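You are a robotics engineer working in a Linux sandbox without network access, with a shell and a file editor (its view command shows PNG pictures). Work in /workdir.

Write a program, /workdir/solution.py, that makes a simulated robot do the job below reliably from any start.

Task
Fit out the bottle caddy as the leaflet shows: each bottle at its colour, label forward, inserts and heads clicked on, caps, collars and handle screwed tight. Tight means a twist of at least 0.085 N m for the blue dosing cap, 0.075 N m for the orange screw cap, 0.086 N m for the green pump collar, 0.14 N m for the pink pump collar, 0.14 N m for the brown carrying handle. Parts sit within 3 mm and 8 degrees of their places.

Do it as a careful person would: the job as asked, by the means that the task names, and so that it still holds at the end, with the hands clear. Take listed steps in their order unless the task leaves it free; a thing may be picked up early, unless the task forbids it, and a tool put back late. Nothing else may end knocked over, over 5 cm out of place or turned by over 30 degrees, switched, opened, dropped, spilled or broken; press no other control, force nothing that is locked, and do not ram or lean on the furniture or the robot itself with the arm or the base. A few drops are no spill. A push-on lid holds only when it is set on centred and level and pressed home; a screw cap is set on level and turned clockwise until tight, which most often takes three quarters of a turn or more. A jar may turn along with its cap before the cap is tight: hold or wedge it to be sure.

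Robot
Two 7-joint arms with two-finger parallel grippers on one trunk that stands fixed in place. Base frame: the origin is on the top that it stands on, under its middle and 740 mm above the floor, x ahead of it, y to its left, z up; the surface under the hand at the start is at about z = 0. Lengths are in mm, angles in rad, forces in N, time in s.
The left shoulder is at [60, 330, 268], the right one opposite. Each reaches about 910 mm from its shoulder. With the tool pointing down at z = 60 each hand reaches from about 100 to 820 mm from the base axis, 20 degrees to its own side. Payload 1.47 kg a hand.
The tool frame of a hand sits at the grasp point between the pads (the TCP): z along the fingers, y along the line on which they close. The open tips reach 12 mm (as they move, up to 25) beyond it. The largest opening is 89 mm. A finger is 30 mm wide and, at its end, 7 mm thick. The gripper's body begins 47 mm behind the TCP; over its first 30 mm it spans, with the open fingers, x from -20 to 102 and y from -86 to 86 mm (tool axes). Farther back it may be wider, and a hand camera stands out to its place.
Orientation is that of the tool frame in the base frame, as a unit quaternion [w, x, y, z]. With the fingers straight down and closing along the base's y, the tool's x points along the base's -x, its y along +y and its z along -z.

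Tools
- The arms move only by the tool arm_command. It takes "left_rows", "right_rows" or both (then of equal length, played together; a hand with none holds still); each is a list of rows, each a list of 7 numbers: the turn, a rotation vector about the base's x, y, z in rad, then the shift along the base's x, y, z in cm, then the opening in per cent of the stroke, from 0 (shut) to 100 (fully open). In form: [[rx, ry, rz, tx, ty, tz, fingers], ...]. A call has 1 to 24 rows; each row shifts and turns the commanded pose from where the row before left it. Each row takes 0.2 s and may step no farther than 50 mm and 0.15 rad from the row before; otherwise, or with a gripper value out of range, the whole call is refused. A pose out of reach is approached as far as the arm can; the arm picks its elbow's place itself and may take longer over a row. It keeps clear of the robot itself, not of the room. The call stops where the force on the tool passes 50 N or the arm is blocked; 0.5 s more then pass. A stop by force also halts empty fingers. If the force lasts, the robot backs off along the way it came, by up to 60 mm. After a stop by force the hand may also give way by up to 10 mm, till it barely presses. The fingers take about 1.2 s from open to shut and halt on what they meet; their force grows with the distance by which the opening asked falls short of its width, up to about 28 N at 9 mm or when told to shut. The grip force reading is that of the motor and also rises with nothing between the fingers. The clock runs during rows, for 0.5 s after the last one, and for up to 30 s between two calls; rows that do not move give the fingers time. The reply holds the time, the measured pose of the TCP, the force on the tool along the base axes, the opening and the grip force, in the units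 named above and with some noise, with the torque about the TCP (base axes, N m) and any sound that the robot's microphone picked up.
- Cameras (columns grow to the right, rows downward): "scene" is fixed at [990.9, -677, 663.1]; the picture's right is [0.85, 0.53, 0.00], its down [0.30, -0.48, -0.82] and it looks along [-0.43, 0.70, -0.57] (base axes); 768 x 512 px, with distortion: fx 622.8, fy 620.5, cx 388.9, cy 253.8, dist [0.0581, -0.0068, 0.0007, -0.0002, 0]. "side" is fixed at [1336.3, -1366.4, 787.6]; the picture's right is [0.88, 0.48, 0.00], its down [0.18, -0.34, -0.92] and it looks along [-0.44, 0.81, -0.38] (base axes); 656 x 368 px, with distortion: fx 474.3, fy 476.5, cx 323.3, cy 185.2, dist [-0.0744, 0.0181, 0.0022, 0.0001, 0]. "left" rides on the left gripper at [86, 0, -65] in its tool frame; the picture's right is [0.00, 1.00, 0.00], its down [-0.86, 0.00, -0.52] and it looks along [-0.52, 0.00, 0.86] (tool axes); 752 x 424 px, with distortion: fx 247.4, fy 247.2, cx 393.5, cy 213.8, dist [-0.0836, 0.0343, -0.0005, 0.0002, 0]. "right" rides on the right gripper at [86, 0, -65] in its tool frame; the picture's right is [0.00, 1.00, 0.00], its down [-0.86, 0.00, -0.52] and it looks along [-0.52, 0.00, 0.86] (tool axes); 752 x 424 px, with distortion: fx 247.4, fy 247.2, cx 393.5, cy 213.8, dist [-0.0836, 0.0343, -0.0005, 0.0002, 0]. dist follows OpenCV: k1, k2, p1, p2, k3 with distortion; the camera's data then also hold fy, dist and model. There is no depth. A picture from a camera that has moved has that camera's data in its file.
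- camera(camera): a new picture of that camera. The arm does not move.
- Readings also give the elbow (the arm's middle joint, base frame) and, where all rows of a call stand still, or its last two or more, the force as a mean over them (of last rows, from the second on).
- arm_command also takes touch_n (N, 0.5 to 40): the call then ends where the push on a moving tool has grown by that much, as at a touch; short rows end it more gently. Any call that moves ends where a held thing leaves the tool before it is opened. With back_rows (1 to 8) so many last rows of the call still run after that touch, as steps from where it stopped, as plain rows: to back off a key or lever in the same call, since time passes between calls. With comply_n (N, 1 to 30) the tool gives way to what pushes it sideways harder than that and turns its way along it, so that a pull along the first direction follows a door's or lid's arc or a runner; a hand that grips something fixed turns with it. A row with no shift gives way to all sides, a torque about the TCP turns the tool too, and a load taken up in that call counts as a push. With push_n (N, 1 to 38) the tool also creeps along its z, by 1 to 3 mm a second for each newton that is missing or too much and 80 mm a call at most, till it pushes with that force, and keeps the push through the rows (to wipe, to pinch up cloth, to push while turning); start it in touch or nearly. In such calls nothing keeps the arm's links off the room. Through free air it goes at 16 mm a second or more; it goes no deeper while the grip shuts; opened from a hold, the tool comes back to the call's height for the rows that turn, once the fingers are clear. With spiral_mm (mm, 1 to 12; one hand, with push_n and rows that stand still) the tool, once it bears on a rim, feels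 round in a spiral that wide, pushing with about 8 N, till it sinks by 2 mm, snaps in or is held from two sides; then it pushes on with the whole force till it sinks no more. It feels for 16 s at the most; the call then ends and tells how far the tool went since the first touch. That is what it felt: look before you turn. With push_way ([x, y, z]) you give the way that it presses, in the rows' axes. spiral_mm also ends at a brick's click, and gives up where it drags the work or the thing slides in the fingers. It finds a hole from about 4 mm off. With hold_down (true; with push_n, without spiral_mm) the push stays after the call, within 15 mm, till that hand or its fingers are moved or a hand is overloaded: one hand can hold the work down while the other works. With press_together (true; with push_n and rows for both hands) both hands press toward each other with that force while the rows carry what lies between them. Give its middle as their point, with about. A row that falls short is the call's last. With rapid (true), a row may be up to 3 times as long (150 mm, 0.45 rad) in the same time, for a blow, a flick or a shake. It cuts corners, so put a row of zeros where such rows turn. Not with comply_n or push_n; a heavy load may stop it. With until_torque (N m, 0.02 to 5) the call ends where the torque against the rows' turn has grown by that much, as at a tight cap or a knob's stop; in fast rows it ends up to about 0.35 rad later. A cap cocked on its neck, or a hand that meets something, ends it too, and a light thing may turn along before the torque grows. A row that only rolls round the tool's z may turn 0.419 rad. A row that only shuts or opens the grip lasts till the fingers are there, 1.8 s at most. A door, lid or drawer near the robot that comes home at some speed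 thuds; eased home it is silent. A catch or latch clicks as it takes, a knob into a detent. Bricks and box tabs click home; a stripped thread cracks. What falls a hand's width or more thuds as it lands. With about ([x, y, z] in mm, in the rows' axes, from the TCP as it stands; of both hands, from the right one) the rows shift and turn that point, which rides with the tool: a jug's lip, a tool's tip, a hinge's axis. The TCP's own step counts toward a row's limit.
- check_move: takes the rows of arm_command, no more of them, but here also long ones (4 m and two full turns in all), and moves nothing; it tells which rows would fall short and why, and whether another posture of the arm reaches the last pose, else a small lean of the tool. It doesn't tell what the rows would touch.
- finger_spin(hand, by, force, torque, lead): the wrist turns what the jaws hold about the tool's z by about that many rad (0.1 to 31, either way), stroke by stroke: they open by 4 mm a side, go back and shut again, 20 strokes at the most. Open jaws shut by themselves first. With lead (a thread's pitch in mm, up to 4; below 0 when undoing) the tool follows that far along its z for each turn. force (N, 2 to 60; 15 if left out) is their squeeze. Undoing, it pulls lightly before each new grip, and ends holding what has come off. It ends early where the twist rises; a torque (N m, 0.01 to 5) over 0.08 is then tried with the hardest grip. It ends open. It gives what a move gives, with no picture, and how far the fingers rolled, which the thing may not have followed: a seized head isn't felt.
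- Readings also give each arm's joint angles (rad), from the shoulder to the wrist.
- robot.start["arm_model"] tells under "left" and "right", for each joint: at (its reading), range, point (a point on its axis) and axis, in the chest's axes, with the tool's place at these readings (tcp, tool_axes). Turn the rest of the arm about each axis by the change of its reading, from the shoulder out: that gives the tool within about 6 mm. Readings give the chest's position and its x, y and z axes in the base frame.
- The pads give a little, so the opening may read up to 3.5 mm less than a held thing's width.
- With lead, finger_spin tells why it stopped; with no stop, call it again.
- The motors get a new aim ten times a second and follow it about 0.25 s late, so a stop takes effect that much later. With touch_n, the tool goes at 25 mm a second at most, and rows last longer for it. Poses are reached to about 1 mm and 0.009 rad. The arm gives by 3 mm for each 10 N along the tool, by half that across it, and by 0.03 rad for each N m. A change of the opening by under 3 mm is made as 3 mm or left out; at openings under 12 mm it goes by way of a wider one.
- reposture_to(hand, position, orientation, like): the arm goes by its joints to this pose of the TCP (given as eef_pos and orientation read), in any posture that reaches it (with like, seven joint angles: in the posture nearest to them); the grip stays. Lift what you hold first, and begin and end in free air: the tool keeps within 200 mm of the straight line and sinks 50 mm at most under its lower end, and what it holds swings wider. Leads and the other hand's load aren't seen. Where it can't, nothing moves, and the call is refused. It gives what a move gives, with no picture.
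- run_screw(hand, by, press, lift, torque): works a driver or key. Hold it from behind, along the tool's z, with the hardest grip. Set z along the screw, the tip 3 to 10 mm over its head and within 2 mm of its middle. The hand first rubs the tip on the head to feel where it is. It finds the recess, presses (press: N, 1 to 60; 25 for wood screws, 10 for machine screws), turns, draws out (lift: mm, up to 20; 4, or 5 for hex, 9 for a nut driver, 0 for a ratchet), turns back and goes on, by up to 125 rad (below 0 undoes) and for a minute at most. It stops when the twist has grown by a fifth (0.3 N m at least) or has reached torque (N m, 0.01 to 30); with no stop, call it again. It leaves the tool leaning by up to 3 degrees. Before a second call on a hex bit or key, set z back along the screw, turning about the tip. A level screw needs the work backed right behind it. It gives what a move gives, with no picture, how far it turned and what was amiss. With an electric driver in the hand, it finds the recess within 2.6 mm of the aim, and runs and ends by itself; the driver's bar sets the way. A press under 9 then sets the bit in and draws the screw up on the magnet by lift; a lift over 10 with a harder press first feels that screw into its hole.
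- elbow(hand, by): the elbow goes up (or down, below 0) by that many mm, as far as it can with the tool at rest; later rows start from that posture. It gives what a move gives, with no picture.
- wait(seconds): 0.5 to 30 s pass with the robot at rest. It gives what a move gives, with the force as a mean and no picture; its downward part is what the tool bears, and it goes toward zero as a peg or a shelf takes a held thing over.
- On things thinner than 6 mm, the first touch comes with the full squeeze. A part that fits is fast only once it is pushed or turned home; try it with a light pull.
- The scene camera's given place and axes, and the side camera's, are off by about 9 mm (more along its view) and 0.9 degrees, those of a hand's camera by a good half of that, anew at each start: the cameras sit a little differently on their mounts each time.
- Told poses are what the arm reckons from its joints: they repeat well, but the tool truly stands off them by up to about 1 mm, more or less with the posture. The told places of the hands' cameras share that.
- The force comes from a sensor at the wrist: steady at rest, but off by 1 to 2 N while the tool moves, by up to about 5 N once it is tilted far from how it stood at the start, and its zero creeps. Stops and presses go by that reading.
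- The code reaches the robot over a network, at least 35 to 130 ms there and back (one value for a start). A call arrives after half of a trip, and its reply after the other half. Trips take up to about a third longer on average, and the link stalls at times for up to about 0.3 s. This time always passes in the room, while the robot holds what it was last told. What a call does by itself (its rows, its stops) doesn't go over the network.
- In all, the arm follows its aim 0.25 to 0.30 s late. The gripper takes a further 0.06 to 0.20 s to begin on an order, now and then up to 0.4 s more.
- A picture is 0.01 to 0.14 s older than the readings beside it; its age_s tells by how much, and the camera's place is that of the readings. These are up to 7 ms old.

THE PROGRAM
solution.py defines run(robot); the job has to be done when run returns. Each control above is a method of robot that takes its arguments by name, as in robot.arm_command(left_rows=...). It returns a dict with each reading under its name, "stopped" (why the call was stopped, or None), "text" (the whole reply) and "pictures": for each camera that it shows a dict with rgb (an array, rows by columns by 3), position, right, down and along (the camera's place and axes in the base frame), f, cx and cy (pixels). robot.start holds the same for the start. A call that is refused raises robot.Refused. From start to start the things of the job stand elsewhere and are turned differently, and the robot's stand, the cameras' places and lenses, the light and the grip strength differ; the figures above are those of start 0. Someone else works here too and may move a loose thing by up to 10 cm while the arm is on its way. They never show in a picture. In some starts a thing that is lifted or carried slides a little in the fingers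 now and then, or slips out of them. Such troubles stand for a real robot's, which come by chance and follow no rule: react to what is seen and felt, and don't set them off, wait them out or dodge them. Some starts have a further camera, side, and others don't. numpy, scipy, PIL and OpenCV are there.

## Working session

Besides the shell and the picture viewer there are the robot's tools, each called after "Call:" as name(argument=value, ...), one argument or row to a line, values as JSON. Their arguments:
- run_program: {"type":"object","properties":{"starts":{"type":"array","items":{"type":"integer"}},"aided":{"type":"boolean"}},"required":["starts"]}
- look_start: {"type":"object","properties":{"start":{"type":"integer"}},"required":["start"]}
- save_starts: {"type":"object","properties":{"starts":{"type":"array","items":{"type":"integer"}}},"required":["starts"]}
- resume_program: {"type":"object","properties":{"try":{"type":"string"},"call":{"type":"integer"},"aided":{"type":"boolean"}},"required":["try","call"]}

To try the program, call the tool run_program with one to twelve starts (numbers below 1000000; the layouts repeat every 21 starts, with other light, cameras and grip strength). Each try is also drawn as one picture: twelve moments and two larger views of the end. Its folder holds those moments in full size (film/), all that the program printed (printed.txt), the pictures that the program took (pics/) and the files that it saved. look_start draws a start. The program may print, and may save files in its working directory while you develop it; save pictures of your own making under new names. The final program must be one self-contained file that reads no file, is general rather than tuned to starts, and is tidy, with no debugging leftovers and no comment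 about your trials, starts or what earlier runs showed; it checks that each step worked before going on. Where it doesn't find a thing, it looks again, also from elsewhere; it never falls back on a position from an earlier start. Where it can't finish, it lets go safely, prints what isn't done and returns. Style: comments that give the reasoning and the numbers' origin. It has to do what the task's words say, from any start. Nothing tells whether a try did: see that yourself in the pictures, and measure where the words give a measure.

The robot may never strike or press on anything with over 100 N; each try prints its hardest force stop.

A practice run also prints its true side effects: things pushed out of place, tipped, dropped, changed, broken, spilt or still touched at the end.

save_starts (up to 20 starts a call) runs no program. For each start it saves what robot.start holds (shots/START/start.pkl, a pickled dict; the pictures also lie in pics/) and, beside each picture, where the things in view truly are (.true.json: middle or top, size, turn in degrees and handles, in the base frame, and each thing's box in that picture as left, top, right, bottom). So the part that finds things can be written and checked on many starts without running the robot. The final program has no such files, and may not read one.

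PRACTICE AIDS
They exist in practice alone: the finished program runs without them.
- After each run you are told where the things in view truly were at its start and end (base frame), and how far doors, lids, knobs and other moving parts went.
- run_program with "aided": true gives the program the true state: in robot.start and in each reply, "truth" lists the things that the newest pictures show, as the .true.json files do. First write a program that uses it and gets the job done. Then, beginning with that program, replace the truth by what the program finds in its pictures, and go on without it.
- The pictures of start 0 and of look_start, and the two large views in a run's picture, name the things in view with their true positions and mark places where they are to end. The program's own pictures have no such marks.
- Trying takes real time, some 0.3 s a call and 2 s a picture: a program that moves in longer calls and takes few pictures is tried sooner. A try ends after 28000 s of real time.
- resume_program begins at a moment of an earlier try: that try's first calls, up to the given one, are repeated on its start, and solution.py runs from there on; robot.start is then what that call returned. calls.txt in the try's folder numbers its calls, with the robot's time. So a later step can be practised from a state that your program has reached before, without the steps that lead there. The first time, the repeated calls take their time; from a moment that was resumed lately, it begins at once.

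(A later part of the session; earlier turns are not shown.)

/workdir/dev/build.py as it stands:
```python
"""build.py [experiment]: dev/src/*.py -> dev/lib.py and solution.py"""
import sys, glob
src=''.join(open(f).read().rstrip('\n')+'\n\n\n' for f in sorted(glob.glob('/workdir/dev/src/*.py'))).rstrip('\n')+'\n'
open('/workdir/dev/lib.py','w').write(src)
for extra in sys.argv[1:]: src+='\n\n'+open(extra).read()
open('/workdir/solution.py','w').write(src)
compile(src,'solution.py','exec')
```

```bash
cd /workdir; ls dev dev/src; wc -l dev/src/*.py solution.py
```

```text
dev:
__pycache__
a_.py
build.py
cache
cal1.py
crop_layouts.py
data.py
e1.py
ed.py
exp
full.py
good_034.py
hook_034.py
hooktest.py
hooktest2.py
jumps.py
lg.sh
lib.py
lib_old.py
mock.py
mockall.sh
mont.py
off.py
pic.py
presses.py
rv.py
show.py
slides.py
src
sum.sh
sv.sh
t_exam.py
t_follow.py
t_front.py
t_last.py
t_pump.py
t_survey.py
top.py
truth.py
xb.py

dev/src:
00_geometry.py
10_shapes.py
20_vision.py
22_search.py
24_calibrate.py
26_parts.py
30_arm.py
40_world.py
45_plan.py
50_skills.py
60_task.py
   133 dev/src/00_geometry.py
   208 dev/src/10_shapes.py
   209 dev/src/20_vision.py
    94 dev/src/22_search.py
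    82 dev/src/24_calibrate.py
   152 dev/src/26_parts.py
   409 dev/src/30_arm.py
   222 dev/src/40_world.py
   187 dev/src/45_plan.py
   316 dev/src/50_skills.py
   195 dev/src/60_task.py
  2336 solution.py
  4543 total
```

```bash
cd /workdir/dev; python build.py; cd ..; wc solution.py; python -m pyflakes solution.py 2>&1 | head; awk '{ if (length($0) > 120) c++ } END { print c " lines over 120" }' solution.py; sed -n 1,420p solution.py
```

```text
  2227  14061 114429 solution.py
python3.13: No module named pyflakes
29 lines over 120
"""Fit out the bottle caddy: bottles, inserts, caps, pumps, collars, heads, handle.

Lengths are in mm, angles in rad, forces in N. Everything is found with the two hand cameras by
fitting solid models of the parts to the pictures; each part is looked at again just before it is
gripped, in the fingers, and after it is fitted.
"""
import collections
import contextlib
import copy
import functools
import itertools
import math

import cv2
import numpy as np
from scipy import ndimage
from scipy.spatial import ConvexHull
from scipy.spatial.transform import Rotation

# ---------------------------------------------------------------------------------------------
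# Geometry
# ---------------------------------------------------------------------------------------------

PI = math.pi
X, Y, Z = np.eye(3)


class Trouble(Exception):
    """A step did not work out; the caller may look again and try anew."""


class Refusal(Trouble):
    """The robot has turned a call down, and nothing has moved."""


def turn(rotvec):
    return Rotation.from_rotvec(np.array(rotvec, float)).as_matrix()


def rotvec(matrix):
    return Rotation.from_matrix(matrix).as_rotvec()


def wrap(angle):
    return (angle + PI) % (2 * PI) - PI


def norm(vector):
    return float(np.linalg.norm(vector))


def unit(vector):
    return np.asarray(vector, float) / max(norm(vector), 1e-9)


def flat(vector):
    return np.array([vector[0], vector[1], 0.0])


def heading(vector):
    return math.atan2(vector[1], vector[0])


def toward(angle):
    return np.array([math.cos(angle), math.sin(angle), 0.0])


def angle_between(a, b):
    return math.atan2(norm(np.cross(a, b)), float(np.dot(a, b)))


def swing(a, b):
    """The shortest rotation that takes direction a to direction b."""
    axis = np.cross(a, b)
    if norm(axis) < 1e-9:
        axis = np.cross(a, X if abs(a[0]) < 0.9 else Y)
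    return turn(unit(axis) * angle_between(a, b))


def smoothstep(value, low, high):
    return np.clip((value - low) / (high - low), 0.0, 1.0)


class Pose:
    """A rigid placement: rotation R (its columns are the axes) and position p."""

    def __init__(self, R=None, p=(0, 0, 0)):
        self.R = np.eye(3) if R is None else np.asarray(R, float)
        self.p = np.array(p, float)

    def __matmul__(self, other):
        return Pose(self.R @ other.R, self.R @ other.p + self.p)

    def __call__(self, points):
        return np.asarray(points, float) @ self.R.T + self.p

    def inverse(self):
        return Pose(self.R.T, -self.R.T @ self.p)

    def shifted(self, by):
        return Pose(self.R, self.p + by)

    def turned(self, by, about=None):
        about = self.p if about is None else about
        return Pose(turn(by) @ self.R, turn(by) @ (self.p - about) + about)

    def spun(self, angle):
        """Turned about its own z."""
        return self @ Pose(turn(Z * angle))

    def at_height(self, z):
        return Pose(self.R, [*self.p[:2], z])

    @property
    def axis(self):
        return self.R[:, 2]

    @property
    def tilt(self):
        return angle_between(self.axis, Z)


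def pointing_down(camera_heading):
    """Tool axes with the fingers straight down and the camera (tool x) on that side."""
    x = toward(camera_heading)
    return np.column_stack([x, np.cross(-Z, x), -Z])


def tool_axes(fingers, camera_side):
    """Tool axes from the direction of the fingers and, roughly, the side of the camera."""
    z = unit(fingers)
    y = unit(np.cross(z, camera_side))
    return np.column_stack([np.cross(y, z), y, z])


# ---------------------------------------------------------------------------------------------
# Shapes
# ---------------------------------------------------------------------------------------------

# Colour families. WARM is orange, wood and brown alike; HOLE is only darker than its rim.
BLUE, GREEN, PINK, WARM, WHITE, GREY, HOLE = range(7)
PRINT = HOLE    # in searching, where openings play no part, the last place is for printed lines


class Piece:
    """A convex solid of one colour, with points along its edges."""

    def __init__(self, corners, colour):
        hull = ConvexHull(np.array(corners, float))
        self.colour, self.corners = colour, hull.points[hull.vertices]
        self.solid = hull.volume > 0.1 * hull.area
        self.planes = np.unique(hull.equations.round(6), axis=0)
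        rows = []
        for face, neighbours in enumerate(hull.neighbors):
            for k, other in enumerate(neighbours):
                normals = hull.equations[[face, other], :3]
                if other > face and norm(normals[0] - normals[1]) > 1e-5:
                    a, b = hull.points[np.delete(hull.simplices[face], k)]
                    count = math.ceil(norm(b - a) / 6)
                    rows += [[*(a + (b - a) * (i + 0.5) / count), *unit(b - a), *normals.ravel(),
                              norm(b - a) / count, colour, 0] for i in range(count)]
        self.edges = np.array(rows)    # point, direction, both faces' normals, length, colour, known offset

    def distance(self, points):
        return (points @ self.planes[:, :3].T + self.planes[:, 3]).max(axis=1)


class Shape:
    """A union of pieces. A part's origin is the middle of its foot; z runs up, x to its front."""

    def __init__(self, *pieces):
        self.pieces, self.solids = pieces, [piece for piece in pieces if piece.solid]
        self.corners = np.vstack([piece.corners for piece in pieces])
        self.edges = np.vstack([piece.edges for piece in pieces])
        self.points = np.vstack([self.corners, self.edges[:, :3]])
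        self.low, self.high = self.corners.min(axis=0), self.corners.max(axis=0)
        self.height = self.high[2]
        self.middle = np.array([0, 0, (self.low[2] + self.high[2]) / 2])
        self.radius = np.linalg.norm(self.corners - self.middle, axis=1).max()

    def with_edges(self, edges):
        """The same solid, but looked for by these edges alone."""
        shape = copy.copy(self)
        shape.edges = edges
        return shape

    def distance(self, points):
        """About how far the points lie outside; negative inside."""
        return np.min([piece.distance(points) for piece in self.solids], axis=0)

    def lattice(self, step, margin=0.0):
        """Points of a lattice in the shape, or within the margin of it."""
        counts = np.ceil((self.high - self.low + 2 * margin) / step).astype(int)
        points = (np.indices(counts).reshape(3, -1).T - (counts - 1) / 2) * step + (self.low + self.high) / 2
        return points[self.distance(points) < margin]

    def cast(self, eye, rays):
        """How far along each ray the shape is met (inf if never), and its colour there."""
        depth, colour = np.full(len(rays), np.inf), np.full(len(rays), -1)
        near = np.flatnonzero(np.linalg.norm(np.cross(rays, self.middle - eye), axis=1) < self.radius)
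        for piece in self.pieces if len(near) else ():
            slope = rays[near] @ piece.planes[:, :3].T
            reach = -(piece.planes[:, :3] @ eye + piece.planes[:, 3]) / np.where(slope == 0, 1e-12, slope)
            enter = np.where(slope < 0, reach, -np.inf).max(axis=1)
            hit = (enter < np.where(slope >= 0, reach, np.inf).min(axis=1)) & (enter > 0) & (enter < depth[near])
            depth[near[hit]], colour[near[hit]] = enter[hit], piece.colour
        return depth, colour


def ring(diameter, z, side=0.0):
    """A circle; or, given a side, a square of that side with corners rounded to the diameter."""
    angles = (np.arange(24) + 0.5) * PI / 12
    points = np.column_stack([np.cos(angles), np.sin(angles)])
    points = points * diameter / 2 * 1.005 + np.sign(points) * max(0.0, side - diameter) / 2
    return np.column_stack([points, np.full(24, z)])


def lathe(colour, *profile):
    """A piece from its (diameter, height) or (corner diameter, height, side) sections."""
    return Piece(np.vstack([ring(*section) for section in profile]), colour)


def block(colour, xs, ys, zs):
    return Piece(list(itertools.product(xs, ys, zs)), colour)


def patch(colour, outline, facing):
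    """A label, tag or opening: a very flat pyramid, so that only its border is an edge."""
    outline = np.array(outline, float) + 0.05 * facing
    return Piece(np.vstack([outline, outline.mean(axis=0) + 0.1 * facing]), colour)


def rectangle(colour, xs, ys, zs, facing):
    return patch(colour, list(itertools.product(xs, ys, zs)), facing)


def nozzle(diameter, z, start, end):
    return Piece(np.vstack([ring(diameter, x) @ turn(Y * PI / 2).T + z * Z for x in (start, end)]), WHITE)


# The parts' sizes were measured in the hand cameras' pictures and between the fingers.
def bottle_shape(colour, bore):
    return Shape(lathe(colour, (20, 0, 44), (20, 78.5, 44), (20, 84, bore + 3)),
                 lathe(colour, (bore + 4, 84), (bore + 4, 98), (bore + 3, 100)),
                 patch(HOLE, ring(bore, 100), Z),
                 rectangle(GREY, [22.1], (-15.5, 15.5), (36.5, 70.5), X))     # the label, which may be in shade


def insert_shape(colour, bore, height, base, tip, hole):
    return Shape(lathe(colour, (bore - 0.8, 0), (bore - 0.8, 8)),
                 lathe(colour, (bore + 4.5, 8), (bore + 4.5, 10)),
                 lathe(colour, (base, 10), (tip, height)),
                 patch(HOLE, ring(hole, height), Z))


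def drum(colour, diameter, height):
    return lathe(colour, (diameter, 0), (diameter - 0.6, height - 0.6))    # the top edge is broken


def cap_shape(colour, diameter, height, *more):
    return Shape(drum(colour, diameter, height), patch(HOLE, ring(diameter - 5.7, 0), -Z), *more)


def collar_shape(colour, diameter):
    return cap_shape(colour, diameter, 18, patch(HOLE, ring(14, 17.4), Z))


def pump_shape(colour, bore):
    return Shape(lathe(WHITE, (4.5, 0), (4.5, 58)),
                 lathe(WHITE, (7, 58), (bore - 1, 66), (bore - 1, 88)),
                 lathe(colour, (bore + 5, 88), (bore + 5, 90)),
                 lathe(WHITE, (13, 90), (13, 100)),
                 lathe(WHITE, (6, 100), (6, 110)))


def head_shape(colour, diameter, spout):
    return Shape(drum(colour, diameter, 18), patch(HOLE, ring(7.5, 0), -Z), nozzle(6, 12, diameter / 2 - 1, diameter / 2 + spout))


HANDLE = Shape(lathe(WARM, (22, 0), (22, 10), (16, 14)), lathe(WARM, (16, 14), (16, 118)),
               lathe(WARM, (16, 118), (34, 130), (34, 146), (24, 152)))

# The caddy's pockets: colour and place along it. Its origin lies on the board, x toward the tags.
POCKETS = {BLUE: -120.0, GREEN: -50.0, WARM: 50.0, PINK: 120.0}
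CADDY_TOP, POCKET_FLOOR, STUD_TOP, NECK_TOP = 36.0, 8.0, 50.0, 108.0
CADDY = Shape(block(WARM, (-35, 35), (-155, 155), (0, CADDY_TOP)),
              lathe(WHITE, (6, CADDY_TOP), (6, STUD_TOP)),
              *[piece for colour, y in POCKETS.items() for piece in (
                  rectangle(HOLE, (-23, 23), (y - 23, y + 23), [CADDY_TOP], Z),
                  rectangle(colour, (25, 33), (y - 20, y + 20), [CADDY_TOP], Z),
                  rectangle(colour, [35], (y - 20, y + 20), (12, 30), X))])
# The pumps' stand: a plate with a narrow and a wide tube, and where a pump in each has its foot.
STAND_SEATS = {GREEN: (0, -42.5, 8), PINK: (0, 42.5, 8)}
STAND = Shape(block(GREY, (-28, 28), (-70, 70), (0, 4)),
              *[Piece(np.vstack([ring(width, 4), ring(width, 94)]) + flat(STAND_SEATS[colour]), GREY)
                for colour, width in ((GREEN, 21), (PINK, 34))])
# The leaflet is an A3 sheet that leans back at 60 degrees; its origin is the middle of its foot.
LEAFLET = Shape(Piece([(x - 148.5 * up, y, 257 * up + 1) for x in (-2, 0) for y in (-210, 210) for up in (0, 1)], WHITE))
BOARD_TOP = 8.0
BOARD = Shape(block(GREY, (-159.3, 159.3), (-389, 389), (0, BOARD_TOP)))
PEG = Shape(block(GREY, (80, 90), (90, 100), (0, 24)))     # room for the handle's peg, in the board's frame


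@functools.cache
def gripper_shape(opening):
    """The gripper in its tool frame at an opening (in whole mm), as the cameras show it."""
    half, tip = opening / 2, tip_reach(opening)
    elbow_y, elbow_z = np.interp(opening, [0, 44, 89], [49, 67, 86]), np.interp(opening, [0, 44, 89], [-40, -50, -66])
    pieces = [block(GREY, (-20, 30), (-52, 52), (-62, -47)), block(GREY, (-38, 38), (-52, 52), (-150, -62)),
              block(GREY, (-58, -35), (-16, 16), (-118, -78))]
    for side in (-1, 1):
        link = [(half + 5, tip - 40), (half + 15, tip - 39), (elbow_y, elbow_z), (elbow_y, elbow_z - 12), (30, -70), (20, -47)]
        pieces += [block(GREY, (-15, 15), (side * half, side * (half + 7)), (tip - 10, tip)),
                   block(GREY, (-15, 15), (side * half, side * (half + 10)), (tip - 41, tip - 9)),
                   Piece([(x, side * y, z) for x in (-19, 19) for y, z in link], GREY)]
    return Shape(*pieces)


@functools.cache
def gripper_points(opening):
    """Points all over the gripper, its camera and the wrist, to judge clearances by."""
    shape = Shape(*gripper_shape(opening).pieces, block(GREY, (66, 114), (-16, 16), (-104, -56)),
                  block(GREY, (30, 70), (-16, 16), (-135, -85)), lathe(GREY, (84, -260), (84, -150)))
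    inside = shape.lattice(9)
    return np.vstack([shape.corners, shape.edges[::2, :3], inside[shape.distance(inside) > -9]])


class Thing:
    """A shape at a pose."""

    def __init__(self, name, shape, pose=None):
        self.name, self.shape, self.pose = name, shape, pose

    @property
    def middle(self):
        return self.pose(self.shape.middle)

    def distance(self, points):
        return self.shape.distance(self.pose.inverse()(points))

    def covers(self, points, margin=0.0):
        """Whether the points lie above or below this flat-lying box, or within a margin of it."""
        return (np.abs(self.pose.inverse()(points)) - self.shape.high)[..., :2].max(axis=-1) < margin


# ---------------------------------------------------------------------------------------------
# Seeing
# ---------------------------------------------------------------------------------------------

# Hue (degrees, with half width) and the saturation at which each colour family sets in.
HUES = {BLUE: (215, 25, 0.12), GREEN: (128, 26, 0.14), PINK: (333, 32, 0.08), WARM: (28, 20, 0.2)}
FOUND = 0.3    # agreement from which a fit counts; right fits give 0.4 to 0.8, empty places under 0.2


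def families(colours):
    """For white-balanced colours, how well (0 to 1) each fits each family, along a new last axis."""
    hsv = cv2.cvtColor(np.ascontiguousarray(colours, np.float32).reshape(-1, 1, 3), cv2.COLOR_RGB2HSV)
    hue, saturation, value = np.moveaxis(hsv.reshape(colours.shape), -1, 0)
    fits = [smoothstep(-np.abs((hue - middle + 180) % 360 - 180), -width - 4, -width + 4)
            * smoothstep(saturation, least, least + 0.1) for middle, width, least in HUES.values()]
    plain = smoothstep(-saturation, -0.35, -0.2)
    return np.stack(fits + [plain * smoothstep(value, 0.25, 0.4), plain, np.ones_like(hue)], axis=-1)


class View:
    """A hand camera's picture, with the tool's pose when it was taken."""

    def __init__(self, picture, hand, tool):
        self.hand, self.tool, self.rgb = hand, tool, picture["rgb"]
        self.focal = np.array([picture["f"], picture["fy"]])
        self.centre = np.array([picture["cx"], picture["cy"]])
        self.lens = picture["dist"]
        self.gripper = Thing("gripper", gripper_shape(round(hand.opening)), tool)
        self.load = hand.hold and Thing("load", hand.load.shape, tool @ hand.hold)

    @property
    def pose(self):
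        return self.tool @ self.hand.mount

    def project(self, points):
        """Pixels of the points, and whether each lies within the picture."""
        x, y, z = np.moveaxis(self.pose.inverse()(points), -1, 0)
        ahead = z > 0.45 * np.hypot(x, y)      # farther out the lens model folds back
        x, y = x / np.where(ahead, z, 1e3), y / np.where(ahead, z, 1e3)
        k1, k2, p1, p2, k3 = self.lens
        r2 = x * x + y * y
        radial = 1 + r2 * (k1 + r2 * (k2 + r2 * k3))
        pixels = np.stack([x * radial + 2 * p1 * x * y + p2 * (r2 + 2 * x * x),
                           y * radial + 2 * p2 * x * y + p1 * (r2 + 2 * y * y)], axis=-1) * self.focal + self.centre
        size = np.array(self.rgb.shape[1::-1])
        return pixels, ahead & (pixels > 2).all(axis=-1) & (pixels < size - 3).all(axis=-1)

    def colours(self, pixels):
        channels = [ndimage.map_coordinates(self.rgb[..., k], [pixels[..., 1], pixels[..., 0]], np.float32, 1, "nearest")
                    for k in range(3)]
        return self.balanced(np.stack(channels, axis=-1))

    def balanced(self, rgb):
        """White-balanced colours; all channels end at one ceiling, so that glare stays white."""
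        return np.minimum(rgb * (self.hand.balance / 255).astype(np.float32), np.float32(self.hand.balance.min()))

    def families(self):
        """Each pixel's fit to the families, for searching: labels and glare (up to 90 pixels square) count
        as the colour around them, white means lighter than its surroundings, and grey the board's dark grey."""
        fits = families(self.balanced(self.rgb))
        for colour in HUES:
            gaps = ndimage.label(fits[..., colour] < 0.5)[0]
            fits[..., colour][(gaps > 0) & (np.bincount(gaps.ravel()) < 90 ** 2)[gaps]] = 1
        value = self.rgb.min(axis=2)
        fits[..., WHITE] *= smoothstep(value / (cv2.medianBlur(value, 61) + 1.0), 1.08, 1.3)
        fits[..., GREY] *= 1 - value / np.percentile(value, 80)
        fits[..., PRINT] = smoothstep(cv2.morphologyEx(cv2.blur(value, (3, 3)), cv2.MORPH_GRADIENT, np.ones((5, 5))), 8, 20)
        return fits

    def unhidden(self):
        """Which pixels the gripper leaves free."""
        mask = np.ones(self.rgb.shape[:2], np.uint8)
        for piece in self.gripper.shape.pieces:
            pixels, seen = self.project(self.tool(piece.edges[:, :3]))
            if seen.any():
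```

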